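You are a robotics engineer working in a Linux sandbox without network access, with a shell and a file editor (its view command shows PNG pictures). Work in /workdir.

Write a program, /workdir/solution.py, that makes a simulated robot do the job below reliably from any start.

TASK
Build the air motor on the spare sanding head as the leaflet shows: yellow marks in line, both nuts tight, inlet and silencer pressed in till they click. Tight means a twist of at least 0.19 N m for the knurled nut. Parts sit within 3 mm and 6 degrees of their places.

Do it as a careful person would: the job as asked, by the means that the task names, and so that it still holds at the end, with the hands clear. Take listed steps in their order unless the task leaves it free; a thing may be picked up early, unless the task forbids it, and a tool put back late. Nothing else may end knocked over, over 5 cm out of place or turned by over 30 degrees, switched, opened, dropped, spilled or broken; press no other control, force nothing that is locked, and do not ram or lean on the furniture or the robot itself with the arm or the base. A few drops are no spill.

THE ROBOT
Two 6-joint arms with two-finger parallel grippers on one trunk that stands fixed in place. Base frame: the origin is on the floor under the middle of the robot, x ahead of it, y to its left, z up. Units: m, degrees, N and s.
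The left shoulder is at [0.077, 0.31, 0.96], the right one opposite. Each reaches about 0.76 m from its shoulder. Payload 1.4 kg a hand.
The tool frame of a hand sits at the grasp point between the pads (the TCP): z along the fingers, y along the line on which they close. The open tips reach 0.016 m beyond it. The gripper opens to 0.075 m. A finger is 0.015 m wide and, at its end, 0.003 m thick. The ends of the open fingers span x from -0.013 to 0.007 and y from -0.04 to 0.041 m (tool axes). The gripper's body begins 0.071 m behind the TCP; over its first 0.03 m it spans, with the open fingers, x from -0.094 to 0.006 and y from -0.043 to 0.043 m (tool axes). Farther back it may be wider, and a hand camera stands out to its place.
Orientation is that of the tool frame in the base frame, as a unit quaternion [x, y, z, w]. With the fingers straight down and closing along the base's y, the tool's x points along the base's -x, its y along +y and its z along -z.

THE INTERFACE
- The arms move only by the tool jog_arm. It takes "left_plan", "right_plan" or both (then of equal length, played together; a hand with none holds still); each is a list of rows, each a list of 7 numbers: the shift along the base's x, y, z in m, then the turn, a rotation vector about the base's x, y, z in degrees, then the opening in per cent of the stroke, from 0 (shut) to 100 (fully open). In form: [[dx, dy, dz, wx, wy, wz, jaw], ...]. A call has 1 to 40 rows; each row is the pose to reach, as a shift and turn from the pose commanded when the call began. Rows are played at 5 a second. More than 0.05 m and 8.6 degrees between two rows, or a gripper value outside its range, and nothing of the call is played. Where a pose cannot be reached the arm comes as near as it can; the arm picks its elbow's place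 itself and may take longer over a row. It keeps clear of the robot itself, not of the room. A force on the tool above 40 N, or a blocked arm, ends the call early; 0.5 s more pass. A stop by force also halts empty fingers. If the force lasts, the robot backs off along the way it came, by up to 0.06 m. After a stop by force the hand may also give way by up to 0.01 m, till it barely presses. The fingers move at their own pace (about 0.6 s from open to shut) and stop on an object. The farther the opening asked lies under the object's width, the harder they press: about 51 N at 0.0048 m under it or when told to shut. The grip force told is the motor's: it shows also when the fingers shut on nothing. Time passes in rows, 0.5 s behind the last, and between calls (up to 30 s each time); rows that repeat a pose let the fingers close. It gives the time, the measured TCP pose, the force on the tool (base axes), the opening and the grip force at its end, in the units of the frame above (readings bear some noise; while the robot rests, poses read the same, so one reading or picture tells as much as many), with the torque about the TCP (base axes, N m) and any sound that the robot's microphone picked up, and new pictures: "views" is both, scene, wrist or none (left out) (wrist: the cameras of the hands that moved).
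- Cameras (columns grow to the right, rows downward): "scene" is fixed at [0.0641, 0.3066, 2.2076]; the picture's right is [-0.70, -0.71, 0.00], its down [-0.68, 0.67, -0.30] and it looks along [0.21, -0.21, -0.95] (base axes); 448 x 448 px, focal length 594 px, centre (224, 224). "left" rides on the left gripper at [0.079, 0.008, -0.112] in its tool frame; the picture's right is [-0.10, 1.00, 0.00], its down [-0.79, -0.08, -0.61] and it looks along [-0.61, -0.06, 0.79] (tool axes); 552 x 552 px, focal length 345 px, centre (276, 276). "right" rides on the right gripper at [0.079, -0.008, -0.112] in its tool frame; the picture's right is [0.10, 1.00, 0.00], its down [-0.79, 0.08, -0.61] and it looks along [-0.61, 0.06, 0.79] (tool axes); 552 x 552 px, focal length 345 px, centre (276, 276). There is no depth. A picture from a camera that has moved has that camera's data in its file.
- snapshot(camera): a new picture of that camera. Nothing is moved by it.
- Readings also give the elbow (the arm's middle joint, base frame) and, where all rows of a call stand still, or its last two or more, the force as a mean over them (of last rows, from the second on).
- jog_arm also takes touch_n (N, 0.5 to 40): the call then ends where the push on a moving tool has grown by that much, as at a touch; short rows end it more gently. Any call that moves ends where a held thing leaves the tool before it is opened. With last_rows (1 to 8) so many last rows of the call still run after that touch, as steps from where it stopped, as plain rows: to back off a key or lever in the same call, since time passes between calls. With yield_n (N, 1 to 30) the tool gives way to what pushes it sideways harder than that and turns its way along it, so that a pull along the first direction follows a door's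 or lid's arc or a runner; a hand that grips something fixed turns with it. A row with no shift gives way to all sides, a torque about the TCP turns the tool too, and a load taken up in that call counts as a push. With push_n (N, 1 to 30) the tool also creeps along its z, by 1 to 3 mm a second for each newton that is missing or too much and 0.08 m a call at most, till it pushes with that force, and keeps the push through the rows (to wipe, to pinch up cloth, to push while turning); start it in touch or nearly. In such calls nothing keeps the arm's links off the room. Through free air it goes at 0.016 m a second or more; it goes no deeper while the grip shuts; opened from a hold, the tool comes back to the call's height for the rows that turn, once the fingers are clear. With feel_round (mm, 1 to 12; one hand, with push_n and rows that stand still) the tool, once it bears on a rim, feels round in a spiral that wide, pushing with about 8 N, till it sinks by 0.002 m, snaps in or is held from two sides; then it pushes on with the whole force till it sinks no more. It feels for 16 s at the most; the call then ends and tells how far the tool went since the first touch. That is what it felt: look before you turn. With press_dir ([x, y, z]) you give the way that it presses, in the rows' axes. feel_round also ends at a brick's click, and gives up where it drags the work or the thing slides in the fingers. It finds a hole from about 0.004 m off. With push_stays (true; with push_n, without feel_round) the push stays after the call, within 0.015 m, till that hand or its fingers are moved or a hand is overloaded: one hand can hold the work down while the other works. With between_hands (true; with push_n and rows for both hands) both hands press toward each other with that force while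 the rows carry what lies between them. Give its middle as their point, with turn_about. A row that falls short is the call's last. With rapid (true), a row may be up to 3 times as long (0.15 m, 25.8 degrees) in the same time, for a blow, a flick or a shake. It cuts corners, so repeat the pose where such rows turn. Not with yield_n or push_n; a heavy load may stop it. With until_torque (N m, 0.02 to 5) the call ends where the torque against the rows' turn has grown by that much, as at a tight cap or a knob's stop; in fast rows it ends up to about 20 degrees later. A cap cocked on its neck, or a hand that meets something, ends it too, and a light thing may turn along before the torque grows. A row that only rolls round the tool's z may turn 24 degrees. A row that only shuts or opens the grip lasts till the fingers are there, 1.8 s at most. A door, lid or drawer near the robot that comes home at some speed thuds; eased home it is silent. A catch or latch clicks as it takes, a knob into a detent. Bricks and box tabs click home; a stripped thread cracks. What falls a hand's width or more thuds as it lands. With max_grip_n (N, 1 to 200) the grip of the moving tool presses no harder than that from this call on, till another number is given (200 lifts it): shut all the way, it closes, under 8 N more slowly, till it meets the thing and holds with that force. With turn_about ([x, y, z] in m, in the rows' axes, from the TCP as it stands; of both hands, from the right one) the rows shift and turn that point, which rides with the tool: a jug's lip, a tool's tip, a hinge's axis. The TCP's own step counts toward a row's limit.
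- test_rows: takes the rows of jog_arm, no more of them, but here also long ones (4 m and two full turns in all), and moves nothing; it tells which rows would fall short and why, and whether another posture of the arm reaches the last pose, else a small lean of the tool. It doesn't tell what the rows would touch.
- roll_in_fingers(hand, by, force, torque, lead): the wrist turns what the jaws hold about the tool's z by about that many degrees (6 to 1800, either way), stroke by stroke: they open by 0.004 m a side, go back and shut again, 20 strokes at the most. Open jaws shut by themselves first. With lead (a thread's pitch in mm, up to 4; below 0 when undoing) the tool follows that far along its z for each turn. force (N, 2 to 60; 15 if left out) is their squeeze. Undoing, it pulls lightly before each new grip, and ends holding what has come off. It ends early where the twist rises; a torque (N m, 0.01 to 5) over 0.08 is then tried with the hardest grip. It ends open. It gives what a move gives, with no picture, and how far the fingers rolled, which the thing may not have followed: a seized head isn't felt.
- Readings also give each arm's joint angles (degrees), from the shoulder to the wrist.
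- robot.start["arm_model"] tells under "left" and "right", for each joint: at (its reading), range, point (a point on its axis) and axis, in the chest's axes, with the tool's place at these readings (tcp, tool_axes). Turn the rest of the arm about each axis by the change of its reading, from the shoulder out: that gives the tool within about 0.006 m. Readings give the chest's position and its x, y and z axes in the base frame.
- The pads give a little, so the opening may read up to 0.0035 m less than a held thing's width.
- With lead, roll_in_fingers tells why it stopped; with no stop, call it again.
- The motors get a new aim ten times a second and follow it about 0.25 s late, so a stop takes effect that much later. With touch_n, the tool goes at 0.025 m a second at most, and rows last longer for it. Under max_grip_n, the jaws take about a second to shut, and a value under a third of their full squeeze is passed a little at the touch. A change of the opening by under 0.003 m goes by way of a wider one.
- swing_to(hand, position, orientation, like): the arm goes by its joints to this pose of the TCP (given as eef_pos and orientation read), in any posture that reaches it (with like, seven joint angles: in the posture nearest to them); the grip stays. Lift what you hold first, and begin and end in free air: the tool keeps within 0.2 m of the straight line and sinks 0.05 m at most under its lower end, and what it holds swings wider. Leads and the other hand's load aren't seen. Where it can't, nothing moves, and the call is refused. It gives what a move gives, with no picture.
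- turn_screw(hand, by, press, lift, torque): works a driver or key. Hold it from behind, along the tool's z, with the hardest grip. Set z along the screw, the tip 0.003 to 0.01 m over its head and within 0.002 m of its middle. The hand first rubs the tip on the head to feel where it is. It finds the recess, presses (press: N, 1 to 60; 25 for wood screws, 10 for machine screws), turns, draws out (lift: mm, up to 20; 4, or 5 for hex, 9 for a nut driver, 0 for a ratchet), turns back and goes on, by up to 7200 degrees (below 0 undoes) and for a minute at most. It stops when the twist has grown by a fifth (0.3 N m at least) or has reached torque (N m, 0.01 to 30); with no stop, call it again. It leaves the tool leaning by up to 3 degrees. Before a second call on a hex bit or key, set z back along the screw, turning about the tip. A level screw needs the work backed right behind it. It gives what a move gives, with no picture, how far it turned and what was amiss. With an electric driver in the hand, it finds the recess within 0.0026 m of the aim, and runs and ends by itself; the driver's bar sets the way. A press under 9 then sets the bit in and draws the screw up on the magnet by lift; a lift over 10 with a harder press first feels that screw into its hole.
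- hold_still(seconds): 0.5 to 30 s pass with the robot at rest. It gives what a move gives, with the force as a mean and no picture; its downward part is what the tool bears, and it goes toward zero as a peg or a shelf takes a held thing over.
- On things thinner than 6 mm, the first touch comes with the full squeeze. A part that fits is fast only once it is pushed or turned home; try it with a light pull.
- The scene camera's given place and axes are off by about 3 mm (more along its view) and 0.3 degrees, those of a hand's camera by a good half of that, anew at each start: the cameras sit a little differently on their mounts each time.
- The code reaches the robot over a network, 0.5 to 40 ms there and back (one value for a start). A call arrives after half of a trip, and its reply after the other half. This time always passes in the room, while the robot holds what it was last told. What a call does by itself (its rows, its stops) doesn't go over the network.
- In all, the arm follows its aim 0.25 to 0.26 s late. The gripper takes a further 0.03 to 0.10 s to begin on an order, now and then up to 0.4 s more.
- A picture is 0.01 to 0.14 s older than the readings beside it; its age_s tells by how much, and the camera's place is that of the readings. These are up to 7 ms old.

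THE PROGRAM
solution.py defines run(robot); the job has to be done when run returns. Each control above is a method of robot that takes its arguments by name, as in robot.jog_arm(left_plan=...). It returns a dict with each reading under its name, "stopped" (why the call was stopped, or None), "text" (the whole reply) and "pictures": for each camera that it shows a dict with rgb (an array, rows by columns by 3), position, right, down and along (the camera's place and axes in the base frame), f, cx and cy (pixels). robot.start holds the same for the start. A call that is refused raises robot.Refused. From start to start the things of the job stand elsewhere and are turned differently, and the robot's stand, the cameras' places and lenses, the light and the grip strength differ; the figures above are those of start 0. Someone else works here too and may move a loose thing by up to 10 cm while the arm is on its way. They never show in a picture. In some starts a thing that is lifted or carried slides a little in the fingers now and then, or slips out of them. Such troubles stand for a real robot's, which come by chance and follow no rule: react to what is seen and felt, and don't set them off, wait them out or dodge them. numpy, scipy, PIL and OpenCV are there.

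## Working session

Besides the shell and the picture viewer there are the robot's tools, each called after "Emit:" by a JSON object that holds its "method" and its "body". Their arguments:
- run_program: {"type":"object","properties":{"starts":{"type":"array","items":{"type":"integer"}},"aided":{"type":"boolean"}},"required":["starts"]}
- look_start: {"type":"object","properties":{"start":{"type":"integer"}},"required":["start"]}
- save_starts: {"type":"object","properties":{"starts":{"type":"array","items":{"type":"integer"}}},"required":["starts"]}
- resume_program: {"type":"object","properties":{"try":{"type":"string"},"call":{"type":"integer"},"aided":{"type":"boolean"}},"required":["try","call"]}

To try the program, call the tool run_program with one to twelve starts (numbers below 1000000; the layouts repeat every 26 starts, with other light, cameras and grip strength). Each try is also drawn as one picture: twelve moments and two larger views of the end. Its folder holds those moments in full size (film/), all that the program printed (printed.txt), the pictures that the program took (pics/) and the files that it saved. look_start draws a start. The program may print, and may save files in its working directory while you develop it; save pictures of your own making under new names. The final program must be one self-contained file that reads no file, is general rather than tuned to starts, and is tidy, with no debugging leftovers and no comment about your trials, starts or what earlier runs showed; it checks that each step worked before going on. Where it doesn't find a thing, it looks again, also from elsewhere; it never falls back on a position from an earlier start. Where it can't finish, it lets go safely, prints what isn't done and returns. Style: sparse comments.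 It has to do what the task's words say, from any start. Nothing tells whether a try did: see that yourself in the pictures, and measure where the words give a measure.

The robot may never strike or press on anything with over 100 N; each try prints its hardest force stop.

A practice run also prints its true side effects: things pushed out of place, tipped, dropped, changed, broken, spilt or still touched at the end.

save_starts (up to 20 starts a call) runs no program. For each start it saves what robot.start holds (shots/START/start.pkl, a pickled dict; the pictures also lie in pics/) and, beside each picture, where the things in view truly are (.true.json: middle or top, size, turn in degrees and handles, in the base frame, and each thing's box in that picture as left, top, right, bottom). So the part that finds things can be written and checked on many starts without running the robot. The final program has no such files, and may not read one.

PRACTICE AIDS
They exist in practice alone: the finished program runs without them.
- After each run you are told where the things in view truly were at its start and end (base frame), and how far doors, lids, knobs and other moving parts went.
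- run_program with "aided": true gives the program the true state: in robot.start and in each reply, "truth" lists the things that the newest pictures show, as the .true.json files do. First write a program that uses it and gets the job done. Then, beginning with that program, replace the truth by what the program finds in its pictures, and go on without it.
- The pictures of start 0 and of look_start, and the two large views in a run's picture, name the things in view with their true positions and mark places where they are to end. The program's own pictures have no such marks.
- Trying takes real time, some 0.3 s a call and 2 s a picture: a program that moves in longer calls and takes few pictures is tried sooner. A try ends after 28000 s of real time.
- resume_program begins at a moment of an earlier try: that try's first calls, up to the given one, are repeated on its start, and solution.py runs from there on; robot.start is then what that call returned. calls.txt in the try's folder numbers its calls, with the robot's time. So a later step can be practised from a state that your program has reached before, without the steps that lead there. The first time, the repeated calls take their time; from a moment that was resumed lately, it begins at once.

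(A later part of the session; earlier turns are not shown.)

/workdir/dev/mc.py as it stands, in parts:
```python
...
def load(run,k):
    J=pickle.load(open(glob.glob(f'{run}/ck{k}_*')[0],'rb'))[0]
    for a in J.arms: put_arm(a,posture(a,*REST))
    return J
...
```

```bash
cd /workdir; cat src/gg_find.py src/c_parts.py
```

```text
# ---------------------------------------------------------------- finding the things on the table

TABLE_CHROMA, CELL = -0.2 - 0.13j, 2.5 * MM
# Hue (degrees), saturation and lightness over the table's: the range of each.
MATERIALS = {
    "green": ((-175, -120), (0.16, 0.4), (-1, 0.4)), "wood": ((-68, -45), (0.25, 0.7), (-0.8, 1)),
    "gold": ((-97, -69), (0.25, 9), (-1, 1)), "blue": ((85, 150), (0.15, 9), (-9, 1)),
    "red": ((-28, 20), (0.15, 9), (-9, 1)), "brown": ((-60, -20), (0.3, 9), (-9, -0.45)),
    "black": ((-999, 999), (-1, 0.18), (-9, -0.35)), "white": ((-999, 999), (-1, 0.16), (-0.1, 1)),
    "metal": ((-999, 999), (-1, 0.16), (-0.9, 1)), "dim": ((-999, 999), (-1, 0.33), (-1, -0.14)),
}
# How many there are of each, its material, the height (mm) at which it is looked for, and how telling its colour is.
STOCK = {
    "leaflet": (1, "metal", 0, 0.6), "block": (1, "wood", 15, 0.4), "board": (1, "wood", 7, 0.4),
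    "plate": (2, "gold", 9, 0.4), "cover": (1, "blue", 15, 0.4), "cylinder": (1, "metal", 29, 0.3),
    "rotor": (1, "black", 28, 0.3), "bearing": (2, "red", 7, 2), "nut": (2, "black", 16, 0.35),
    "silencer": (1, "white", 45, 0.35), "shaft": (1, "metal", 66, 0.2), "vane": (5, "brown", 27, 0.35),
    "inlet": (1, "metal", 39, 0.3), "washer": (2, "metal", 1, 0.2),
}
SLOTS = {
    ("block", "vane"): [shift(x * MM, 22 * MM, 6 * MM) @ rot_z(90 * DEG) for x in range(-64, 65, 32)],
    ("block", "shaft"): [shift(40 * MM, -26.75 * MM, 6 * MM)],
    ("board", "washer"): [shift(-68 * MM, y * MM, 16 * MM) for y in (22, -22)],
}
# Where a part bears its yellow mark or its lettering.
MARKS = {"cylinder": box((-26.5, -24), (-4, 0, 4), (30,)), "cover": box((-18, -15, 15, 18), (16, 19, 22), (16,))}
# Round, bright spots that are no washers.
LOOKALIKES = {"head": SCREWS, "cover": box((-16, 16), (0,), (26.5,)), "bearing": box((0,), (0,), (8,))}
GUESSES = {"rotor": (0, 18, 36, 54), **dict.fromkeys(("block", "board", "cylinder", "cover"), (0, 180))}
TOPPLES, REVERSIBLE = TIPPY + ("rotor", "nut"), ("shaft", "vane", "rotor")


def chroma(logs):
    return logs[..., 0] - logs[..., 1] + 1j * (logs[..., 2] - logs[..., 1])


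def likeness(logs, material):
    colour, result = chroma(logs), 1.0
    for value, (low, high), soft in zip((np.angle(colour) / DEG, np.abs(colour), logs[..., 1]), MATERIALS[material], (8, 0.08, 0.3)):
        result = result * np.clip(np.minimum(value - low, high - value) / soft + 0.5, 0, 1)
    return result


def balanced(views):
    """Those of one camera's views that show the green table top, which serves as their white balance."""
    samples = [2 * np.log(view.tones[view.clear][::7]) for view in views]
    colours = chroma(np.vstack(samples))
    greenest = colours[np.argsort((colours / TABLE_CHROMA).real)[-len(colours) // 3:]]
    for view, logs in zip(views, samples):
        green = np.abs(chroma(logs) - np.median(greenest.real) - 1j * np.median(greenest.imag)) < 0.09
        if green.mean() > 0.05:
            view.balance = np.median(logs[green], axis=0) - [TABLE_CHROMA.real, 0, TABLE_CHROMA.imag]
            view.open = view.clear.copy()
            yield view


def stances(kind, any_stance):
    """How a thing may rest: each stance with the height at which it is looked for and the turns to try (degrees)."""
    shape = SHAPES[kind]
    found = [(LEAFLET_LEAN if kind == "leaflet" else np.eye(4), STOCK[kind][2] * MM, GUESSES.get(kind, (0,)))]
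    if kind in TOPPLES:
        found.append((lying(shape), 0.8 * lying(shape)[2, 3], (0, 180)))
    if kind == "nut":
        found += [(lying(shape, NUT_LEAN), 0.012, range(0, 360, 36)), (lying(shape, 180), 0.012, (0,))]
    if kind == "vane" or kind in FLAT and any_stance:
        edgewise = [resting(shape, rot_y(angle * DEG)) for angle in (90, -90)[:1 + (kind in MARKS)]]
        found += [(stance, 1.8 * stance[2, 3], (0, 180)) for stance in edgewise]
    if kind in MARKS and any_stance:
        found.append((lying(shape, 180), shape.height - MM, (0, 180)))
    return found


class Chart:
    """The table from above, put together from many views."""

    def __init__(self, views):
        self.views, self.things = [], []
        self.grid = np.stack(np.meshgrid(np.arange(0.1, 0.95, CELL), np.arange(-0.75, 0.75, CELL), TABLE_Z, indexing="ij"), -1)[:, :, 0]
        for _, group in itertools.groupby(views, lambda view: view.arm):
            self.views += balanced(list(group))
        green = cv2.morphologyEx(np.uint8(self.layer("green", 0)[0] > 0.5), cv2.MORPH_OPEN, np.ones((7, 7)))
        if not green.any():
            raise Failure("the table was not found")
        self.table = cv2.fillConvexPoly(0 * green, cv2.convexHull(cv2.findNonZero(green)), 1) > 0

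    def average(self, points, measure):
        """A measure of the colour at the points, near views counting more, and how well each point is seen."""
        total, weights = np.zeros(len(points)), np.full(len(points), 0.1)
        for view in self.views:
            columns, rows = np.clip(view.project(points) + 0.5, 0, 2 * view.centre).astype(int).T
            seen = view.open[rows, columns]
            weight = (0.4 / norm(points[seen] - view.camera[:3, 3])) ** 3
            total[seen] += weight * measure(2 * np.log(view.tones[rows[seen], columns[seen]]) - view.balance)
            weights[seen] += weight
        return total / weights, 1 - 0.1 / weights

    def layer(self, material, height):
        """How much each cell looks like the material and how much unlike it, at a height over what stands there."""
        like, seen = self.average(self.grid.reshape(-1, 3) + height * UP, lambda logs: likeness(logs, material))
        return np.float32([like, seen - like]).reshape(2, *self.grid.shape[:2])

    def add(self, thing, tallest=0.033):
        """Enters a thing: it masks what lies behind it or, up to that height, becomes ground that others may lie on."""
        self.things.append(thing)
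        for prism in thing.shape.solids:
            corners = apply(thing.pose, np.vstack([prism.outline(8 * MM)[0] + z * UP for z in (prism.z0, prism.z1)]))
            top = corners[:, 2].max()
            if top > TABLE_Z + tallest and thing.kind not in TIPPY:
                for view in self.views:
                    view.open &= ~view.covered([corners], 4)
            elif tilt_of(thing.pose) < 0.1 and thing.kind not in TIPPY + ("washer",) and prism not in STUDS.prisms:
                over = prism.flat_gap(apply(prism.into @ inv(thing.pose), self.grid)) < 0
                self.grid[over, 2] = np.maximum(self.grid[over, 2], top)

    def candidates(self, points, material, height):
        """Level poses at which a patch of the material has the outline of the points above that height."""
        def footprint(yaw, depth):
            chosen = apply(rot_z(yaw), points[points[:, 2] < height + depth])
            hull = cv2.convexHull(np.round(16 * (chosen[:, 1::-1] / CELL + half)).astype(np.int32))
            return cv2.fillConvexPoly(np.zeros((2 * half + 1,) * 2, np.uint8), hull, 1, shift=4)

        (like, unlike), points = self.layer(material, height), points[points[:, 2] >= height]
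        reach = norm(points[:, :2]).max()
        half = int(reach / CELL) + 6
        best, best_yaw = np.zeros_like(like), np.zeros_like(like)
        for yaw in np.arange(-90, 90, 400 / half) * DEG if reach > 0.55 * np.ptp(points[:, :2], axis=0).min() else [0.0]:
            inside = footprint(yaw, 0.1)
            around = (np.abs(cv2.distanceTransform(1 - inside, cv2.DIST_L2, 3) - 3) < 1.6) & (footprint(yaw, 1) == 0)
            stray, clean = (cv2.filter2D(layer, -1, around / around.sum()) for layer in (like, unlike))
            response = cv2.filter2D(like * self.table, -1, inside / inside.sum()) * (1.1 * clean / (stray + clean + 0.15)) ** 2
            best_yaw[response > best], best = yaw, np.maximum(best, response)
        peaks = np.argwhere((best == cv2.dilate(best, np.ones((half, half)))) & (best > 0.05))
        peaks = sorted(map(tuple, peaks), key=lambda cell: -best[cell])
        return [(best[cell], shift(*self.grid[cell]) @ rot_z(float(best_yaw[cell]))) for cell in peaks]

    def witnesses(self, thing, count=5):
        """The views that show a thing best, each knowing what may hide it."""
        def merit(view):
            columns, rows = np.clip(view.project(thing.cloud[::5]), 0, 2 * view.centre).astype(int).T
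            return view.open[rows, columns].mean() / norm(thing.middle - view.camera[:3, 3]) ** 2

        views = sorted((view for view in self.views if merit(view) > 0), key=merit)[-count:]
        for view in views:
            view.screens = screens(view, thing, self.things)
        return views

    def examine(self, thing, reach):
        """Fits a thing within reach of its pose. Returns how well the pictures bear it out."""
        T, shape = thing.pose, thing.shape
        views, angular = self.witnesses(thing), thing.kind not in ROUND or toppled(T) % 180 > 0
        ticks = np.linspace(-reach, reach, 11)
        moves = np.array(list(itertools.product(ticks, ticks, [0], ticks[1::2] / max(shape.reach, 0.025) if angular else [0])))
        scores = edge_scores(views, shape, T, moves)
        x, y, _, yaw = moves[scores.argmax()]
        thing.pose = Fit(views, shape, T, spread(reach / MM, 0, 0, 8 * angular), (3, 2), nudged(T, np.array([x, y, 0, 0, 0, yaw]))).pose
        fits = [Fit([view], shape, thing.pose, spread(2, 1, 0, 0), (2, 1.5), search([view], shape, thing.pose, 3.1 * MM, MM)[0])
                for view in views]
        thing.why = scores.max(), sum(fit.support * fit.count for fit in fits) / (15 + sum(fit.count for fit in fits)), sum(fit.count for fit in fits)  #D
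        return sum(fit.support * fit.count for fit in fits) / (15 + sum(fit.count for fit in fits))

    def find(self, kind, count, any_stance):
        """Adds the likeliest things of a kind. Returns whether there are so many."""
        self.all = []  #D
        for merit, thing in sorted(self.possible(kind, count, any_stance), key=lambda find: -find[0]) if count else ():
            self.all.append((merit, thing)); thing.merit = merit  #D
            if merit > 0.66 and count and not self.taken(thing):
                if kind in REVERSIBLE and thing.pose[:2, 2] @ (thing.pose[:2, 3] - [0, np.copysign(0.2, thing.pose[1, 3])]) < -MM:
                    thing.pose = thing.pose @ shift(z=thing.shape.height) @ rot_y(np.pi)
                self.add(thing)
                count -= 1
        return not count

    def mark_shown(self, thing):
        """How plainly, from 0 to 1, a part shows its mark where its pose has it."""
        if toppled(thing.pose) == 180:
            return 0.6
        here, opposite = (self.average(apply(thing.pose @ rot_z(a), MARKS[thing.kind]), lambda logs: logs[:, 0] - logs[:, 2])[0].mean()
                          for a in (0, np.pi))
        thing.mark = here - opposite  #D
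        return np.interp(here - opposite, (0.03, 0.22, 0.6), (0, 0.9, 1))

    def taken(self, thing):
        for other in self.things if thing.kind == "washer" else ():
            if other.kind in LOOKALIKES and norm((apply(other.pose, LOOKALIKES[other.kind]) - thing.middle)[:, :2]).min() < 9 * MM:
                return True
        return any(overlap(thing, other) for other in self.things if norm(thing.middle - other.middle) < other.shape.reach + 0.1)

    def possible(self, kind, count, any_stance):
        """Things of a kind that may be there, each with its merit."""
        shape, (_, material, _, weight) = SHAPES[kind], STOCK[kind]
        for holder in self.things:
            for slot in SLOTS.get((holder.kind, kind), ()):
                thing = Thing(kind, holder.pose @ slot)
                if not self.taken(thing):
                    merit = self.examine(thing, 1.5 * MM)
                    thing.pose = holder.pose @ slot
                    thing.why += (-1,)  #D
                    count -= int(merit > 0.45)
                    yield merit + 0.25, thing
        materials = [material] + ["dim"] * (kind in ("inlet", "shaft"))
        for (stance, level, yaws), material in itertools.product(stances(kind, any_stance) * (count > 0), materials):
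            found = self.candidates(apply(stance, shape.cloud), material, level)
            found = [f for f in found if kind not in GRIPS or min(norm((f[1][:3, 3] - arm_base(hand))[:2]) for hand in SIDE) < 0.8]
            free = ((response, place) for response, place in found if not self.taken(Thing(kind, place @ stance)))
            for (response, place), yaw in itertools.product(itertools.islice(free, count + (3 if shape.reach > 0.01 else 6)), yaws):
                thing = Thing(kind, place @ rot_z(yaw * DEG) @ stance)
                merit = self.examine(thing, 6 * MM + 0.05 * shape.reach + shape.height * (toppled(stance) % 180) / 900)
                thing.why += (response,)  #D
                if kind in MARKS:
                    merit -= 0.45 * (1 - self.mark_shown(thing))
                yield merit + min(weight * response, 0.35), thing


def overlap(a, b):
    """Whether one of two things lies for a good part inside the other, which is no holder of it."""
    skin = MM * (4 if a.kind == b.kind == "vane" else -0.5 if a.kind != b.kind and (b.built or b.kind == "head") else 0.5)
    shares = [(u.shape.distance(apply(inv(u.pose), v.cloud[::3])) < skin).mean() for u, v in ((a, b), (b, a))]
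    return max(shares) > 0.3 and (b.kind, a.kind) not in SLOTS
# ---------------------------------------------------------------- the things on the table

SEAT, STUD_TOP, STUD_Y, RIB = 70, 151, 36, 8
SCREWS = np.array([[86 * x, 86 * y, 16.3] for x, y in ((1, 1), (1, -1), (-1, -1), (-1, 1))]
                  + [[84 * np.cos(a * DEG), 84 * np.sin(a * DEG), 40.3] for a in (0, 120, 240)]) * MM
BROWN = np.array([1.0, -1.4, 0.4], np.float32)


def slab(height, hole=4.7):
    holes = [ring(hole, z, 0, y, face) for y in (STUD_Y, -STUD_Y) for z, face in ((height, "t"), (0, "b"))]
    return [Prism(28.8, 46.8, 14.3, 0.1, height - 0.1)] + holes


def rotor_slots(z, normal):
    lines = []
    for k in range(5):
        a, b, c, d = apply(rot_z(72 * k * DEG), [[19.5, 1.9, z], [8.8, 1.9, z], [8.8, -1.9, z], [19.5, -1.9, z]])
        lines += [(a, b, normal), (b, c, normal), (c, d, normal)]
    return lines


STUDS = Shape([p for y in (STUD_Y, -STUD_Y) for p in (disc(3.95, SEAT, STUD_TOP - 2, 0, y, "s"), ring(2.6, STUD_TOP, 0, y))])
HEAD = Shape(
    [Prism(99.7, 99.7, 14, 0, 9.9, edges="t"), disc(74, 10, 36, edges=""), disc(64, 36, 48, edges=""),
     disc(50, 48, 58.5, edges="t"), Prism(28.8, 46.8, 14.3, 58.5, SEAT, edges="t"),
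     ring(13.3, SEAT)]
    + [Prism(30, half, 1, 52 - rise, 52 + rise, 59, -49, -40, edges="") for half, rise in ((12.5, 5), (9.5, 9.5), (5, 13))]
    + [Prism(13, 8, 0.1, 10, 35, 81 * np.cos(a * DEG), 81 * np.sin(a * DEG), a, edges="") for a in (0, 120, 240)]
    + STUDS.prisms, 4)

SHAPES = {
    "bearing": Shape([disc(12.85, 0.2, 7.8)] + [ring(r, z, face=face) for r in (10.85, 7.4) for z, face in ((7.8, "t"), (0.2, "b"))]),
    "shaft": Shape([disc(4.8, 2, 68, edges="s"), disc(3.7, 0, 70, edges="tb")]),
    "plate": Shape(slab(10) + [ring(5.8, 10), ring(5.8, 0, face="b")], 3),
    "rotor": Shape([disc(19.85, 0, 29.8), ring(5.5, 29.8), ring(5.5, 0, face="b")], 2, rotor_slots(29.8, UP) + rotor_slots(0, -UP)),
    "cylinder": Shape(slab(30, 4.5) + [ring(22.95, 30, 2.1), ring(22.95, 0, 2.1, face="b")], 3),
    "vane": Shape([Prism(5.3, 1.45, 0.3, 0, 29.8)], 1.2, tint=BROWN),
    "cover": Shape(slab(16, 4.9) + [disc(8.2, 16, 26.5, 16), disc(8.2, 16, 26.5, -16),
                                    ring(4.3, 26.6, 16), ring(4.3, 26.6, -16)], 3),
    "washer": Shape([disc(8.5, 0, 1.8, edges="t"), ring(4.5, 1.8), ring(4.5, 0, face="b")], 1.5),
    "nut": Shape([disc(12.1, 5, 18), disc(8, 0, 5, edges="b"), ring(4.2, 18)]),
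    "inlet": Shape([disc(3.8, 0.2, 10, edges="bs"), disc(7.4, 10, 26), disc(5.9, 26, 32, edges="ts"), disc(5.7, 36.5, 39, edges="s"),
                    disc(4, 32, 44, edges="t"), ring(2.65, 44)], 1.5),
    "silencer": Shape([disc(3.7, 0.3, 10, edges="bs"), disc(7.9, 10, 15), disc(7.9, 15, 46, edges="ts"), disc(6, 46, 48, edges="t")], 1.5),
    "block": Shape([Prism(85, 26.75, 0.1, 0, 16, 0, 22.75), Prism(85, 22.75, 0.1, 0, 28, 0, -26.75)], 5,
                   [((x + d, y, 16), (x + d, y + 5.5, 16), UP) for x in range(-64, 65, 32) for d in (-2, 2) for y in (16.5, 22)]),
    "board": Shape([Prism(62.5, 45, 0.1, 0, 8, -37.5), Prism(37.5, 45, 0.1, 0, 21, 62.5)]
                   + [p for y in (22, -22) for p in (Prism(22, 4, 0.1, 8, 8 + RIB, -68, y, edges="t"), ring(5, 21, 62, y))], 5),
    "leaflet": Shape([Prism(151, 210, 0.1, -1, 0, 151, edges="t")], 10),
}
LEAFLET_LEAN = shift(-0.073, 0, 0.003) @ rot_y(-61 * DEG)
ROUND = ("bearing", "shaft", "washer", "nut", "inlet", "silencer")
FITTINGS = ("inlet", "silencer")
TIPPY = ("shaft", "vane") + FITTINGS
FLAT = ("bearing", "plate", "cylinder", "cover", "vane")
ROTOR_TOP = Shape([ring(19.85, 29.8), ring(5.5, 29.8)], 1.2, rotor_slots(29.8, UP))


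def resting(shape, turned):
    """The pose in which a shape that is turned so touches the ground, its middle over the origin."""
    T = pose((0, 0, 0), turned[:3, :3]) @ shift(z=-shape.height / 2)
    return shift(z=-apply(T, shape.cloud)[:, 2].min()) @ T


def lying(shape, angle=90):
    return resting(shape, rot_x(angle * DEG))


def on_edge(kind, T):
    return kind in FLAT and abs(T[2, 0]) > 0.6


def awry(part):
    """Whether a flat part stands on its edge, or it or a nut lies on its back."""
    return on_edge(part.kind, part.pose) or part.kind in (*FLAT, "nut") and toppled(part.pose) == 180


# ---------------------------------------------------------------- the hand

FULL_OPENING = 0.075
FINGERTIP = np.array([0, 0, 16 * MM])
# Sections of a finger: z, front x, back x, thickness at the front and at the back.
FINGER = [(15.5, 6, -6.8, 2.7, 2.7), (-12, 6, -28, 7.7, 5), (-52, 6, -75, 22.5, 10)]
FINGER_OUTLINE = Shape([], 1.0, [(np.multiply(a, [1, side, 1]), np.multiply(b, [1, side, 1]), (1, 0, 0)) for side in (1, -1) for a, b in (
    ((5.5, 44.34, -9.1), (5.5, 40.33, 13.4)), ((5.5, 37.5, 14.9), (5.5, 39.5, 14.9)),
    ((1.5, 37.5, 14.9), (-6.5, 37.5, 14.9)), ((-9.95, 37.5, 10.9), (-28.7, 37.5, -15.1)))])


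def box(xs, ys, zs):
    return np.array(list(itertools.product(xs, ys, zs))) * MM


@functools.lru_cache(None)
def hand_at(half_millimetres):
    half, pieces = half_millimetres / 4, []
    for side, sections in itertools.product((1, -1), zip(FINGER, FINGER[1:])):
        pieces.append(MM * np.array([[x, side * (half + y), z] for z, front, back, thick, thin in sections
                                     for x, y in ((front, 0), (front, thick), (back, 0), (back, thin))]))
    flanges = [box((-94, 6), (side * half, side * (half + 24)), (-52, -71)) for side in (1, -1)]
    return Hulls(pieces + flanges + [box((-94, 6), (-43, 43), (-71, -101))])


def hand_shape(opening):
    return hand_at(round(2 * opening / MM))
```

```bash
cd /workdir; cat src/k_hands.py
```

```text
# ---------------------------------------------------------------- handling parts

class Bench:
    """The two arms and all that stands on the table."""

    def __init__(self, robot):
        self.arms = [Arm(robot, hand) for hand in SIDE]
        self.arms[0].other, self.arms[1].other = self.arms[::-1]
        self.things, self.walls, self.head = [], np.zeros((0, 3)), None

    def space(self, arm, without=(), postures=()):
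        away = [a.held for a in self.arms] + list(without)
        return Space(arm, [t for t in self.things if t not in away], self.walls, postures or [posture(arm.other, *REST)])

    def travel(self, arm, q, opening=None, without=()):
        """Goes to a posture; the other arm makes room if it has to."""
        other = arm.other
        arm.opening = arm.opening if opening is None else opening
        width = max(arm.opening, arm.width)
        for last_try in (False, True):
            space = self.space(arm, without, [other.q])
            try:
                if not last_try and space.clearance(q, width) < min(1, self.space(arm, without).clearance(q, width)):
                    raise Failure("the other arm is in the way")
                stops = space.route(arm.q, q, width, 1.5 if last_try else 0)
                break
            except Failure:
                if last_try:
                    raise
                self.park(other)
        self.run_through(arm, stops)

    def run_through(self, arm, stops):
        path = [q for a, b in zip(stops, stops[1:]) for q in arm.joint_path(a, b, 0.03 if arm.held else 0.04)]
        path.insert(-1, 0.7 * path[-1] + 0.3 * ([stops[0]] + path)[-2])
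        arm.trim = np.zeros(3)
        if not arm.follow(path, ease=True) or np.abs(arm.q - stops[-1]).max() > 8 * DEG:
            raise Failure(f"the {arm.hand} arm stopped on its way")

    def park(self, arm):
        rest = posture(arm, *REST)
        if np.abs(arm.q - rest).max() > 5 * DEG:
            self.run_through(arm, self.space(arm, postures=[arm.other.q]).route(arm.q, rest, arm.width, 1.5))

    def look(self, arm, subject):
        """A picture that knows what may hide the subject."""
        view, other = arm.view(), arm.other
        view.screens = screens(view, subject, self.things) + [(hand_shape(other.width), other.tool)]
        return view

    def relocate(self, arm, part, radius):
        """Corrects the pose of a part at rest from a new picture; a hidden part goes by its holder, or stays as it was."""
        view, holder = self.look(arm, part), self.holder(part)
        if holder:
            fit = fit_holder(view, holder, radius)
            holder = holder if fit.support > 0.4 else None
        if holder:
            for thing in [t for t in self.things if self.holder(t) is holder]:
                thing.pose = fit.pose @ inv(holder.pose) @ thing.pose
            holder.pose = fit.pose
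        fit = fit_resting([view], part, radius, bool(holder))
        log('  relocate', part.kind, (gap(fit.pose, part.pose) / U).round(1), round(fit.support, 2), fit.count, keep=([view], part, fit.pose), level=2)  #D
        if fit.count >= 10 and fit.support > 0.45:
            part.pose = fit.pose
        elif fit.count >= 20 and not (holder and fit.support > 0.1):
            raise Lost(f"the {part.kind} is not where it was")

    def holder(self, part):
        """The block or board that a part rests on, if any."""
        for thing in self.things:
            if thing.kind in ("block", "board") and thing is not part and part.pose[2, 3] > thing.pose[2, 3] + 3 * MM:
                if thing.shape.distance(apply(inv(thing.pose), [part.pose[:3, 3]]))[0] < 4 * MM:
                    return thing
        return None

    def pick(self, part, grasp):
        if part.kind in ROUND and toppled(part.pose) == 180:
            part.pose = part.pose @ rot_z(np.arctan2(*(grasp.tool[:3, 1] @ part.pose[:3, 1::-1])))
        arm, grip, hold = grasp.arm, GRIPS[part.kind], inv(part.pose) @ grasp.tool
        width = grip_width(part.kind, hold)
        rise = max(0.035, part.cloud[:, 2].max() + 0.02 - apply(grasp.tool, FINGERTIP)[2])
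        thickness, beside_rib = np.ptp(part.cloud[:, 2]), apply(grasp.tool, FINGERTIP)[2] < part.cloud[:, 2].min()

        def over_ground(tool):
            return apply(tool, hand_shape(grasp.opening).corners)[:, 2].min() - part.cloud[:, 2].min() + RIB * MM * beside_rib

        thin, flush = thickness < 0.012, thickness < 4 * MM and self.space(arm, [part]).grounded(grasp.tool, grasp.opening)
        if flush:
            hold = inv(part.pose) @ shift(z=2.2 * MM - over_ground(grasp.tool)) @ grasp.tool
        self.travel(arm, arm.reach(shift(z=rise) @ grasp.tool), grasp.opening)
        self.relocate(arm, part, 14 * MM)
        arm.land(shift(z=2 * MM * thin) @ part.pose @ hold, rise - 0.01)
        for attempt in range(6):
            if attempt < 2:
                self.relocate(arm, part, 4 * MM)
                sight = part.middle - apply(arm.tool, arm.mount[:3, 3])
            miss = apply(part.pose @ hold, FINGERTIP) - apply(arm.tool, FINGERTIP)
            log('  pick miss', (miss / MM).round(1), (gap(part.pose @ hold, arm.tool)[3:] / DEG).round(1))  #D
            if attempt == 5 or max(norm(miss[:2]) / 1.7, abs(miss[2]) / (0.7 if thin and not flush else 1.5)) < (1 + 0.25 * attempt) * MM:
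                break
            arm.land(part.pose @ hold)
        if flush:
            arm.grip(width + 8 * MM)
            arm.force, arm.force_point = -2.5 * UP, FINGERTIP
            arm.go(shift(z=-4 * MM) @ part.pose @ hold, 2 * MM)
            log('  touch', round(over_ground(arm.tool) / MM, 1), unit(sight).round(2))  #D
            part.pose = shift(*(unit(sight) * np.clip(over_ground(arm.tool) / unit(sight)[2], -5 * MM, 5 * MM))) @ part.pose
        if flush and beside_rib:
            arm.force = np.zeros(3)
            arm.go(shift(z=1.2 * MM) @ arm.tool, ease=True)
        arm.grip(0, grip.squeeze + 10 * flush)
        arm.force = np.zeros(3)
        if arm.width < 0.5 * width and over_ground(arm.tool) > 0.012:
            log('  reach farther', level=-1)  #D
            arm.grip(grasp.opening)
            part.pose = shift(*(5 * MM * unit(sight))) @ part.pose
            arm.land(part.pose @ hold)
            arm.grip(0, grip.squeeze)
        log('  width', round(arm.width / MM, 1), round(over_ground(arm.tool) / MM, 1), arm.reply[arm.hand + '_finger_force'])  #D
        if abs(arm.width + 1.2 * MM - width) > min(3.2 * MM, 0.4 * width):
            arm.grip(grasp.opening)
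            arm.go(shift(z=rise) @ arm.tool)
            raise Lost(f"the fingers missed the {part.kind}")
        arm.in_hand = inv(arm.tool) @ part.pose
        arm.in_hand[1, 3] = inv(hold)[1, 3]
        arm.held, arm.force, arm.force_point = part, grip.weight * UP, apply(inv(arm.tool), part.middle)
        arm.go(shift(z=0.04) @ arm.tool, 0.01)

    def watch(self, arm, point, postures, part, slope=0.6, elsewhere=False):
        """Brings the other hand's camera to where it sees the point from the side while the arm works there."""
        eye = arm.other
        space, tool = self.space(eye, [part], postures), arm.forward(postures[0])
        sight, present = (unit(point - apply(T, a.mount[:3, 3])) for T, a in ((tool, arm), (eye.tool, eye)))
        screens = [(hand_shape(GRIPS[part.kind].width * MM), inv(tool)), (STUDS, inv(self.head))]
        screens += [(t.shape, inv(t.pose)) for t in self.things if t.built and t.cloud[:, 2].max() > point[2] + 4 * MM]
        small = part.kind in ("vane", "washer")

        def merit(camera):
            ray, distance = unit(point - camera[:3, 3]), norm(point - camera[:3, 3])
            across = unit(np.cross(UP, ray)) * (7 if small else 10)
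            heights = (4,) if part.kind == "washer" else (2, 9, 16)
            probes = point + MM * np.array([a * across + z * UP for a in (-1, -0.6, -0.25, 0, 0.25, 0.6, 1) for z in heights])
            hidden = np.any([shape.hides(apply(into, camera[:3, 3]), apply(into, probes), 0) for shape, into in screens], axis=0)
            backed = STUDS.hides(apply(inv(self.head), point + ray), apply(inv(self.head), probes), 0)
            return (1.5 * min(norm(np.cross(ray, sight)), 0.85) - (3 if small else 1.5) * hidden.mean() - 0.4 * backed.mean()
                    - 0.9 * abs(ray[2] + slope) - 3 * distance - 2 * norm(ray - camera[:3, 2]) ** 2
                    - 5 * elsewhere * max(0.2 - abs(np.cross(ray, present)[2]), 0))

        found, towards = [], heading(eye, point)
        for yaw, pitch, distance, aim in itertools.product(range(-78, 79, 6), (-8, 4, 14, 24, 34), (0.21, 0.24, 0.28, 0.33, 0.39), (0, 0.2)):
            R = tool_turn(towards + yaw * DEG, pitch * DEG)
            T = shift(*(point - apply(R @ eye.mount, distance * np.array([0, -aim, 1])))) @ R
            q = eye.inverse(T)
            if eye.margin(q) > 0:
                found.append((merit(T @ eye.mount) - 3 * max(STEADY_ELBOW - q[2], 0), q))
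        found.append((merit(eye.tool @ eye.mount) + (0.12 if eye.opening == FULL_OPENING else -9), eye.q))
        for _, q in sorted(found, key=lambda f: -f[0]):
            if space.clearance(q, FULL_OPENING) > 2:
                if np.abs(q - eye.q).max() > 0:
                    self.travel(eye, q, FULL_OPENING)
                return
        self.park(eye)

    def views_of_head(self, subject, arms=None):
        """Pictures from both hands, their cameras placed by what they see of the head."""
        views = []
        for arm in arms or self.arms:
            view = self.look(arm, subject)
            screens = view.screens
            view.screens = [s for s in screens if s[0] is not HEAD] + [(subject.shape, subject.pose)]
            place_camera(view, self.head)
            view.screens = [(shape, shift(z=-1.2 * MM) @ T) for shape, T in screens]
            views.append(view)
        return views

    def locate_held(self, arm, loose, mate=None):
        """Measures where the held part and its mate are."""
        part = arm.held
        part.pose = arm.tool @ arm.in_hand
        views = self.views_of_head(part)
        own = views[self.arms.index(arm)]
        fit = fit_held(views, part.shape, own, arm.in_hand, loose)
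        if not loose and (fit.support < 0.75 or fit.surprise > 1.5):
            fit = max(fit, fit_held(views, part.shape, own, arm.in_hand, True), key=lambda f: f.support)
        log('  held', (gap(inv(own.tool) @ fit.pose, arm.in_hand) / U).round(1), round(fit.support, 2), fit.count, keep=(views, part, fit.pose), level=2)  #D
        if fit.support < 0.35:
            raise Lost(f"the {part.kind} is not seen in the fingers")
        part.pose, arm.in_hand = fit.pose, inv(own.tool) @ fit.pose
        part.doubt = np.sqrt(np.linalg.eigvalsh(fit.covariance[:3, :3]).max())
        if mate:
            for view in views:
                view.screens = [s for s in view.screens if s[0] is not mate.shape] + [(part.shape, part.pose)]
            refit_mate(views, mate)
        return inv(arm.tool) @ fit.pose

    def engage(self, arm, entry, depth, mate, radii, doubt):
        """Lines the held part up over the entry (given on the mate, if there is one) and rubs it in, once for each radius.

        Returns how the part is carried and where the entry is; None if the part stays out or its pose is in more doubt than that.
        """
        part, lead = arm.held, np.zeros(2)
        if mate and mate.kind == "shaft":
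            entry = shift(*-entry[:2, 3]) @ entry
        for attempt, radius in enumerate([*radii, None]):
            carried = self.locate_held(arm, attempt == 0, mate)
            goal = upright(mate.pose @ entry) if mate else entry
            if not GRIPS[part.kind].symmetry:
                goal = goal @ rot_z(yaw_of(inv(goal) @ part.pose))
            miss = gap(goal, part.pose)
            log(' engage', (miss / U).round(1), round(part.doubt / MM, 1))  #D
            if miss[2] > depth and norm(miss[:2]) < min(1.5 * MM + 1.2 * miss[2], (3.5 if part.kind == "nut" else 8) * MM):
                return carried, goal
            if norm(miss[3:]) > 10 * DEG and self.space(arm).clearance(arm.reach(goal @ inv(carried)), arm.width, footing=True) < 0.1:
                raise Failure(f"the {part.kind} has swung too far in the fingers")
            if not radius or part.doubt > doubt:
                return None
            if attempt or norm(miss[3:]) > 1.5 * DEG or norm(miss[:2]) > 4 * MM:
                arm.land(shift(z=5 * MM) @ goal @ inv(carried))
            push, roundness = {"bearing": (1.3, 1), "washer": (1.8, 0.5)}.get(part.kind, (2.5, 1))
            lead = 0.6 * lead + 0.4 * bool(attempt) * np.clip(miss[:2], -4 * MM, 4 * MM)
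            arm.rub(shift(*lead) @ goal @ inv(carried), radius * MM, push, (-1) ** attempt, roundness)

    def slide(self, arm, carried, goal):
        """Leads the engaged part straight down to the goal. Returns how far it stays short of it."""
        part = arm.held
        if not GRIPS[part.kind].symmetry:
            goal = goal @ rot_z(yaw_of(inv(goal) @ part.pose))
        stalls = 0
        while True:
            height = (arm.tool @ carried)[2, 3] - goal[2, 3]
            if height < 2 * MM or stalls > 1:
                return height
            aim = max(height - 0.022, 0)
            start, end = (shift(z=z) @ goal @ inv(carried) for z in (height, aim))
            arm.follow(arm.line_path(start, end, 0.005))
            if (arm.tool @ carried)[2, 3] - goal[2, 3] > aim + 3 * MM:
                arm.shake()
            log('  slide', (gap(arm.tool @ carried, goal) / U).round(1), round(aim / MM))  #D
            stalls += (arm.tool @ carried)[2, 3] - goal[2, 3] > height - 2 * MM

    def let_go(self, arm, carried, rise):
        """Eases the arm, opens the fingers and draws them straight up. A part that leans gets room to fall."""
        part = arm.held
        widest = 0.8 * GRIPS[part.kind].width * MM if awry(part) else 10 * MM
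        arm.force = np.zeros(3)
        arm.relax()
        part.pose = arm.tool @ carried
        space, width = self.space(arm), grip_width(part.kind, inv(carried))
        plays = [play for play in (min(widest, FULL_OPENING - width), 6 * MM) if space.clearance(arm.q, width + play, footing=True) > 0.9]
        arm.grip(width + max(plays + [RELEASE]))
        arm.held = None
        arm.go(shift(z=rise) @ arm.tool, 0.015)

    def inspect(self, part, seat, highest, arms=None):
        """Measures how a part that was let go lies over its seat: shift and turn."""
        views = self.views_of_head(part, arms)
        fit = fit_seated(views, part, seat, highest)
        log('  inspect', (gap(fit.pose, seat) / U).round(1), round(fit.support, 2), fit.count, keep=(views, part, fit.pose))  #D
        part.pose = fit.pose
        return fit

    def press(self, part, depth):
        """Bears on the high side of a part with shut fingers."""
        spots = PRESS_RADII.get(part.kind, 0) * MM * np.array([[np.cos(a), np.sin(a), 0] for a in np.arange(12) * np.pi / 6])
        spots[:, 2] = [max(p.z1 for p in part.shape.solids if p.flat_gap(apply(p.into, spot)) < 0) for spot in spots]
        spots = np.unique(apply(part.pose, spots), axis=0)
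        spots = spots[spots[:, 2] > spots[:, 2].max() - max(0.4 * MM, 0.2 * np.ptp(spots[:, 2]))]
        spaces = [self.space(arm, [part]) for arm in self.arms]
        touch, spot = max(((best_touch(spaces, [s + 0.02 * UP, s - min(depth, 6 * MM) * UP]), s) for s in spots), key=lambda t: t[0].score)
        arm = touch.arm
        if not arm:
            raise Failure(f"no hand can press the {part.kind} down")
        log('  PRESS', part.kind, arm.hand, round(touch.score, 2), round(depth / MM, 1), level=0)  #D
        on = shift(*spot) @ touch.tool
        above = shift(z=max(0.03, self.at(0, 0, STUD_TOP + 15)[2, 3] - spot[2])) @ on
        self.watch(arm, spot, [arm.reach(on), arm.reach(above)], part)
        self.travel(arm, arm.reach(above), MM)
        arm.land(shift(z=5 * MM) @ on, above[2, 3] - on[2, 3] - 0.015)
        arm.force_point = FINGERTIP
        arm.rub(shift(z=-min(depth, 4 * MM)) @ on, 3 * MM, 2.5)
        arm.go(above)

    def settle(self, part, seat, highest):
        """Makes sure that a part that was let go lies on its seat, and presses it there if it hangs.

        Returns False if the part is not there at all.
        """
        proof = 0.6 if part.kind == "washer" else 0.45
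        for attempt in range(6):
            seen = self.inspect(part, seat, highest).support > proof
            for arm in self.arms:
                if not seen:
                    self.park(arm)
                    self.watch(arm, apply(seat, part.shape.height * UP), [arm.q], part)
                    seen = self.inspect(part, seat, highest, [arm.other]).support > proof - 0.05
            if not seen:
                return False
            height, slack = part.pose[2, 3] - seat[2, 3], (1.7 + 0.25 * attempt) * MM
            if height < slack and tilt_of(part.pose) * part.shape.reach < slack:
                part.pose = shift(z=-height) @ (part.pose if part.kind == "shaft" else upright(part.pose))
                return True
            self.press(part, max(height, 0))
        raise Failure(f"the {part.kind} does not go down to its seat")
```

```bash
cd /workdir; ls runs/053_start198; ls runs/053_start198/pics | grep png | head -24 | tr '\n' ' '; echo; ls runs/053_start198/pics | grep png | tail -50 | tr '\n' ' '; cat dev/sheet.py; ls shots | tr '\n' ' '
```

```text
calls.txt
film
film.png
pics
printed.txt
solution.py
000_left.png 000_right.png 000_scene.png 004_left.png 006_left.png 009_left.png 011_left.png 013_left.png 016_left.png 018_left.png 020_left.png 023_left.png 025_left.png 028_left.png 030_left.png 032_left.png 035_left.png 037_left.png 040_left.png 044_right.png 046_right.png 048_right.png 050_right.png 053_right.png 
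709_right.png 745_left.png 746_right.png 748_right.png 750_right.png 752_right.png 760_left.png 761_right.png 764_left.png 765_right.png 768_left.png 769_right.png 773_left.png 774_right.png 796_left.png 797_right.png 819_left.png 820_right.png 841_left.png 842_right.png 876_left.png 877_right.png 893_left.png 894_right.png 896_right.png 898_right.png 900_right.png 907_left.png 908_right.png 910_left.png 911_right.png 917_right.png 919_right.png 927_right.png 930_right.png 932_right.png 938_left.png 939_right.png 943_left.png 944_right.png 947_left.png 948_right.png 950_left.png 951_right.png 953_left.png 954_right.png 958_left.png 959_right.png 966_left.png 967_right.png import sys,glob,os
from PIL import Image,ImageDraw
run=sys.argv[1]; opt=dict(a.split('=') for a in sys.argv[2:] if '=' in a); calls=[a for a in sys.argv[2:] if '=' not in a]
size=int(opt.get('size',400)); cols=int(opt.get('cols',3)); box=opt.get('box')
fs=[f for c in calls for f in sorted(glob.glob(f'/workdir/runs/{run}/pics/{int(c):03d}_*.png'))]
im=Image.new('RGB',(size*cols,size*((len(fs)+cols-1)//cols)))
for k,f in enumerate(fs):
    p=Image.open(f).convert('RGB')
    if box: p=p.crop(tuple(map(int,box.split(','))))
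    p=p.resize((size,size),Image.LANCZOS); ImageDraw.Draw(p).text((4,4),os.path.basename(f),fill=(255,0,0)); im.paste(p,(size*(k%cols),size*(k//cols)))
im.save('/workdir/view/a.png')
0 1 10 11 12 13 14 15 16 17 18 19 2 20 21 22 23 24 25 26 27 29 4 5 6 7 8 9 
```

```bash
cd /workdir; python3 dev/sheet.py 053_start198 917 919 927 930 932 938 size=480 cols=3; tail -70 runs/053_start198/calls.txt | cut -c1-170; python3 - <<'E'
import json,glob
for f in sorted(glob.glob('/workdir/shots/16/pics/*scene*.true.json')):
    for t in json.load(open(f)) if isinstance(json.load(open(f)),list) else json.load(open(f)).get('things',[]):
        if 'silencer' in str(t) or 'inlet' in str(t): print(t)
E
```

```text
842 1567.7 s jog_arm
843 1567.7 s snapshot
844 1569.7 s jog_arm
845 1571.2 s jog_arm
846 1573.1 s jog_arm
847 1578.7 s jog_arm
848 1580.8 s jog_arm
849 1580.8 s snapshot
850 1580.9 s snapshot
851 1589.6 s jog_arm
852 1589.6 s snapshot
853 1589.7 s snapshot
854 1592.3 s jog_arm
855 1593.0 s jog_arm
856 1593.9 s jog_arm
857 1595.4 s jog_arm
858 1600.3 s jog_arm
859 1600.3 s snapshot
860 1602.8 s jog_arm
861 1602.9 s snapshot
862 1604.4 s jog_arm
863 1606.3 s jog_arm
864 1611.5 s jog_arm
865 1614.1 s jog_arm
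866 1614.8 s jog_arm
867 1615.9 s jog_arm
868 1617.6 s jog_arm
869 1617.6 s snapshot
870 1622.0 s jog_arm
871 1626.2 s jog_arm
872 1626.2 s snapshot
873 1628.5 s jog_arm
874 1628.5 s snapshot
875 1630.1 s jog_arm
876 1632.0 s jog_arm
877 1634.4 s jog_arm
878 1642.0 s jog_arm
879 1643.9 s jog_arm
880 1643.9 s snapshot
881 1644.0 s snapshot
882 1649.3 s jog_arm
883 1657.4 s jog_arm
884 1657.4 s snapshot
885 1657.5 s snapshot
886 1659.1 s jog_arm
887 1660.2 s jog_arm
888 1660.2 s snapshot
889 1660.3 s snapshot
890 1662.0 s jog_arm
891 1662.0 s snapshot
892 1662.1 s snapshot
893 1664.8 s jog_arm
894 1664.8 s snapshot
895 1664.9 s snapshot
896 1667.0 s jog_arm
897 1667.8 s swing_to
898 1668.5 s swing_to
899 1668.5 s snapshot
900 1668.6 s snapshot
901 1671.6 s jog_arm
902 1672.3 s swing_to
903 1673.0 s swing_to
904 1673.7 s jog_arm
905 1674.9 s jog_arm
906 1676.4 s jog_arm
907 1676.4 s snapshot
908 1676.5 s snapshot
909 1678.0 s jog_arm
910 1681.3 s jog_arm
911 1685.7 s jog_arm
```

View /workdir/view/a.png

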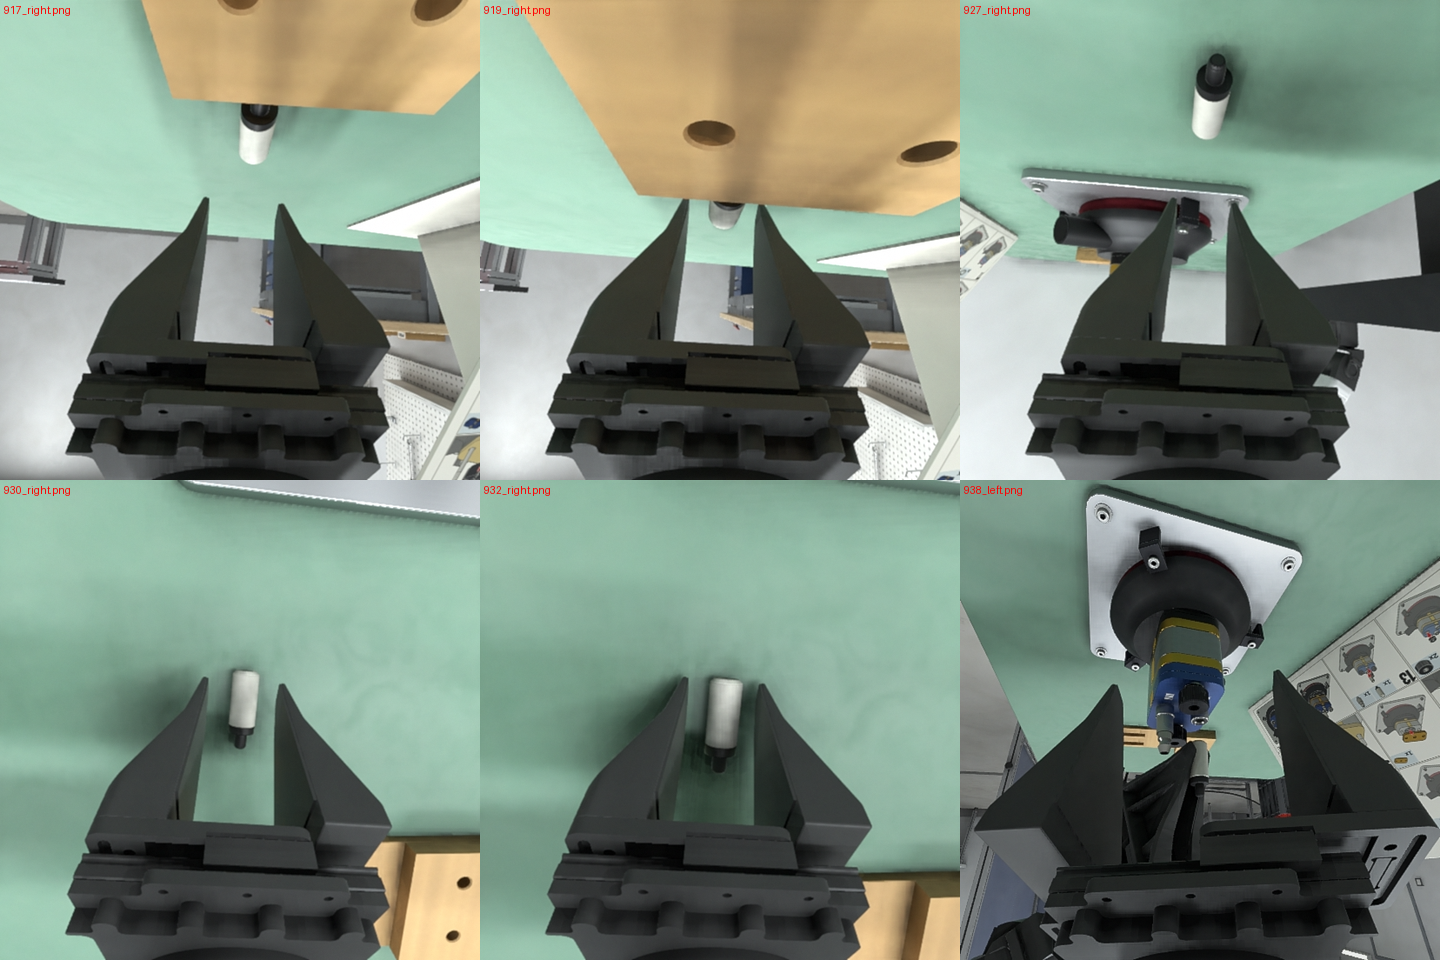

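```bash
cd /workdir; ls runs/053_start198/pics | grep png | tr '\n' ' ' | sed 's/.png//g; s/_left/L/g; s/_right/R/g'; echo; ls shots/16/pics; python3 - <<'E'
import json,glob
for n in (16,13):
  f=sorted(glob.glob(f'/workdir/shots/{n}/pics/*.true.json')+glob.glob(f'/workdir/shots/{n}/*.true.json'))
  for g in f:
    d=json.load(open(g))
    if 'scene' in g:
        print(type(d), list(d)[:5] if isinstance(d,dict) else '')
        for t in (d if isinstance(d,list) else d['things']): print(n, {k:t[k] for k in t if k in('name','middle','top','turn','size')})
E
cat dev/sv.py dev/refind.py
```

```text
000L 000R 000_scene 004L 006L 009L 011L 013L 016L 018L 020L 023L 025L 028L 030L 032L 035L 037L 040L 044R 046R 048R 050R 053R 055R 057R 059R 062R 064R 067R 069R 071R 074R 076R 078R 083R 085R 087R 095L 096R 099L 100R 105L 106R 108L 110L 113L 120L 121R 124L 125R 131L 132R 134R 137R 139R 146L 147R 149L 150R 158L 159R 162L 164L 166L 174L 175R 178L 179R 185L 186R 189L 191L 193L 202L 205L 207L 210L 215L 216R 219L 220R 227L 228R 230L 233L 235L 241L 242R 245L 246R 249L 250R 254L 255R 257L 258R 262L 263R 264L 265R 267L 269L 272L 277L 278R 282L 283R 285L 286R 290L 291R 292L 293R 295L 297L 304L 305R 308L 309R 311L 312R 317L 318R 319L 320R 322L 324L 326L 332L 333R 337L 338R 340L 341R 345L 346R 347L 348R 350L 352L 355L 361L 362R 365L 366R 368L 369R 373L 374R 375L 377R 379L 381L 383L 391L 394R 397R 399R 408L 411L 413L 415L 418L 420L 422L 424L 426L 429R 431R 433R 435R 437R 439R 441R 443R 447L 449L 451L 457L 458R 460L 461R 467L 468R 471R 473R 475R 481L 482R 485L 486R 490L 491R 494L 495R 500L 501R 503R 505R 513R 517R 519R 521R 527L 528R 531L 532R 537L 538R 540R 542R 545R 554L 555R 558L 559R 563L 564R 566R 568R 570R 581L 582R 585L 586R 589L 590R 594L 595R 597R 599R 606L 607R 610L 611R 615L 616R 639L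 640R 662L 663R 685L 686R 708L 709R 745L 746R 748R 750R 752R 760L 761R 764L 765R 768L 769R 773L 774R 796L 797R 819L 820R 841L 842R 876L 877R 893L 894R 896R 898R 900R 907L 908R 910L 911R 917R 919R 927R 930R 932R 938L 939R 943L 944R 947L 948R 950L 951R 953L 954R 958L 959R 966L 967R 
000_left.json
000_left.png
000_left.true.json
000_right.json
000_right.png
000_right.true.json
000_scene.json
000_scene.png
000_scene.true.json
<class 'dict'> ['time_s', 'things']
16 {'name': 'ball bearing', 'size': [0.026, 0.026, 0.008]}
16 {'name': 'ball bearing', 'size': [0.026, 0.026, 0.008]}
16 {'name': 'motor shaft', 'size': [0.01, 0.01, 0.07]}
16 {'name': 'end plate', 'size': [0.094, 0.058, 0.01]}
16 {'name': 'end plate', 'size': [0.094, 0.058, 0.01]}
16 {'name': 'rotor', 'size': [0.04, 0.04, 0.03]}
16 {'name': 'motor cylinder', 'size': [0.094, 0.058, 0.03]}
16 {'name': 'vane', 'size': [0.011, 0.003, 0.03]}
16 {'name': 'vane', 'size': [0.011, 0.003, 0.03]}
16 {'name': 'vane', 'size': [0.011, 0.003, 0.03]}
16 {'name': 'vane', 'size': [0.011, 0.003, 0.03]}
16 {'name': 'vane', 'size': [0.011, 0.003, 0.03]}
16 {'name': 'motor cover', 'size': [0.094, 0.058, 0.027]}
16 {'name': 'washer', 'size': [0.017, 0.017, 0.002]}
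16 {'name': 'washer', 'size': [0.017, 0.017, 0.002]}
16 {'name': 'knurled nut', 'size': [0.025, 0.025, 0.018]}
<class 'dict'> ['time_s', 'things']
13 {'name': 'ball bearing', 'size': [0.026, 0.026, 0.008]}
13 {'name': 'ball bearing', 'size': [0.026, 0.026, 0.008]}
13 {'name': 'motor shaft', 'size': [0.01, 0.01, 0.07]}
13 {'name': 'end plate', 'size': [0.094, 0.058, 0.01]}
13 {'name': 'end plate', 'size': [0.094, 0.058, 0.01]}
13 {'name': 'rotor', 'size': [0.04, 0.04, 0.03]}
13 {'name': 'motor cylinder', 'size': [0.094, 0.058, 0.03]}
13 {'name': 'vane', 'size': [0.011, 0.003, 0.03]}
13 {'name': 'vane', 'size': [0.011, 0.003, 0.03]}
13 {'name': 'vane', 'size': [0.011, 0.003, 0.03]}
13 {'name': 'vane', 'size': [0.011, 0.003, 0.03]}
13 {'name': 'vane', 'size': [0.011, 0.003, 0.03]}
13 {'name': 'motor cover', 'size': [0.094, 0.058, 0.027]}
13 {'name': 'washer', 'size': [0.017, 0.017, 0.002]}
13 {'name': 'washer', 'size': [0.017, 0.017, 0.002]}
13 {'name': 'knurled nut', 'size': [0.025, 0.025, 0.018]}
from lib import *
def survey_files(first=True):
    fs=sorted(glob.glob('/workdir/runs/*/survey.pkl' if first else '/workdir/runs/*/survey[0-9]*.pkl'))
    return list({f.split('start')[1]:f for f in fs}.values())
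def load(f):
    if not f.startswith('/'): f=f'/workdir/runs/{f}'+('' if f.endswith('pkl') else '/survey.pkl')
    views,head,truth=pickle.load(open(f,'rb'))[:3]
    ts=[]
    for t in true_things(truth)[::-1]:
        if not any(u.kind==t.kind and flat_distance(u.pose,t.pose)<.01 for u in ts): ts.append(t)
    return views,head,ts
from sv import *
for f in sys.argv[2:]:
    views,head,truth,things=pickle.load(open('/workdir/runs/'+f+'.pkl','rb'))
    kind=sys.argv[1]; order=list(STOCK)
    C=Chart(views)
    for t in things:
        if t.built or t.kind=='head' or order.index(t.kind)<order.index(kind): C.add(t)
    t0=time.time(); C.find(kind,STOCK[kind][0]-sum(t.kind==kind for t in C.things),not os.environ.get("USUAL"))
    print(f,round(time.time()-t0),[(float(round(m,2)),t.middle.round(3).tolist(),toppled(t.pose),"E"*bool(on_edge(kind,t.pose)),round(yaw_of(t.pose)/DEG),t in C.things) for i,(m,t) in enumerate(C.all) if i<4 or t in C.things])
```

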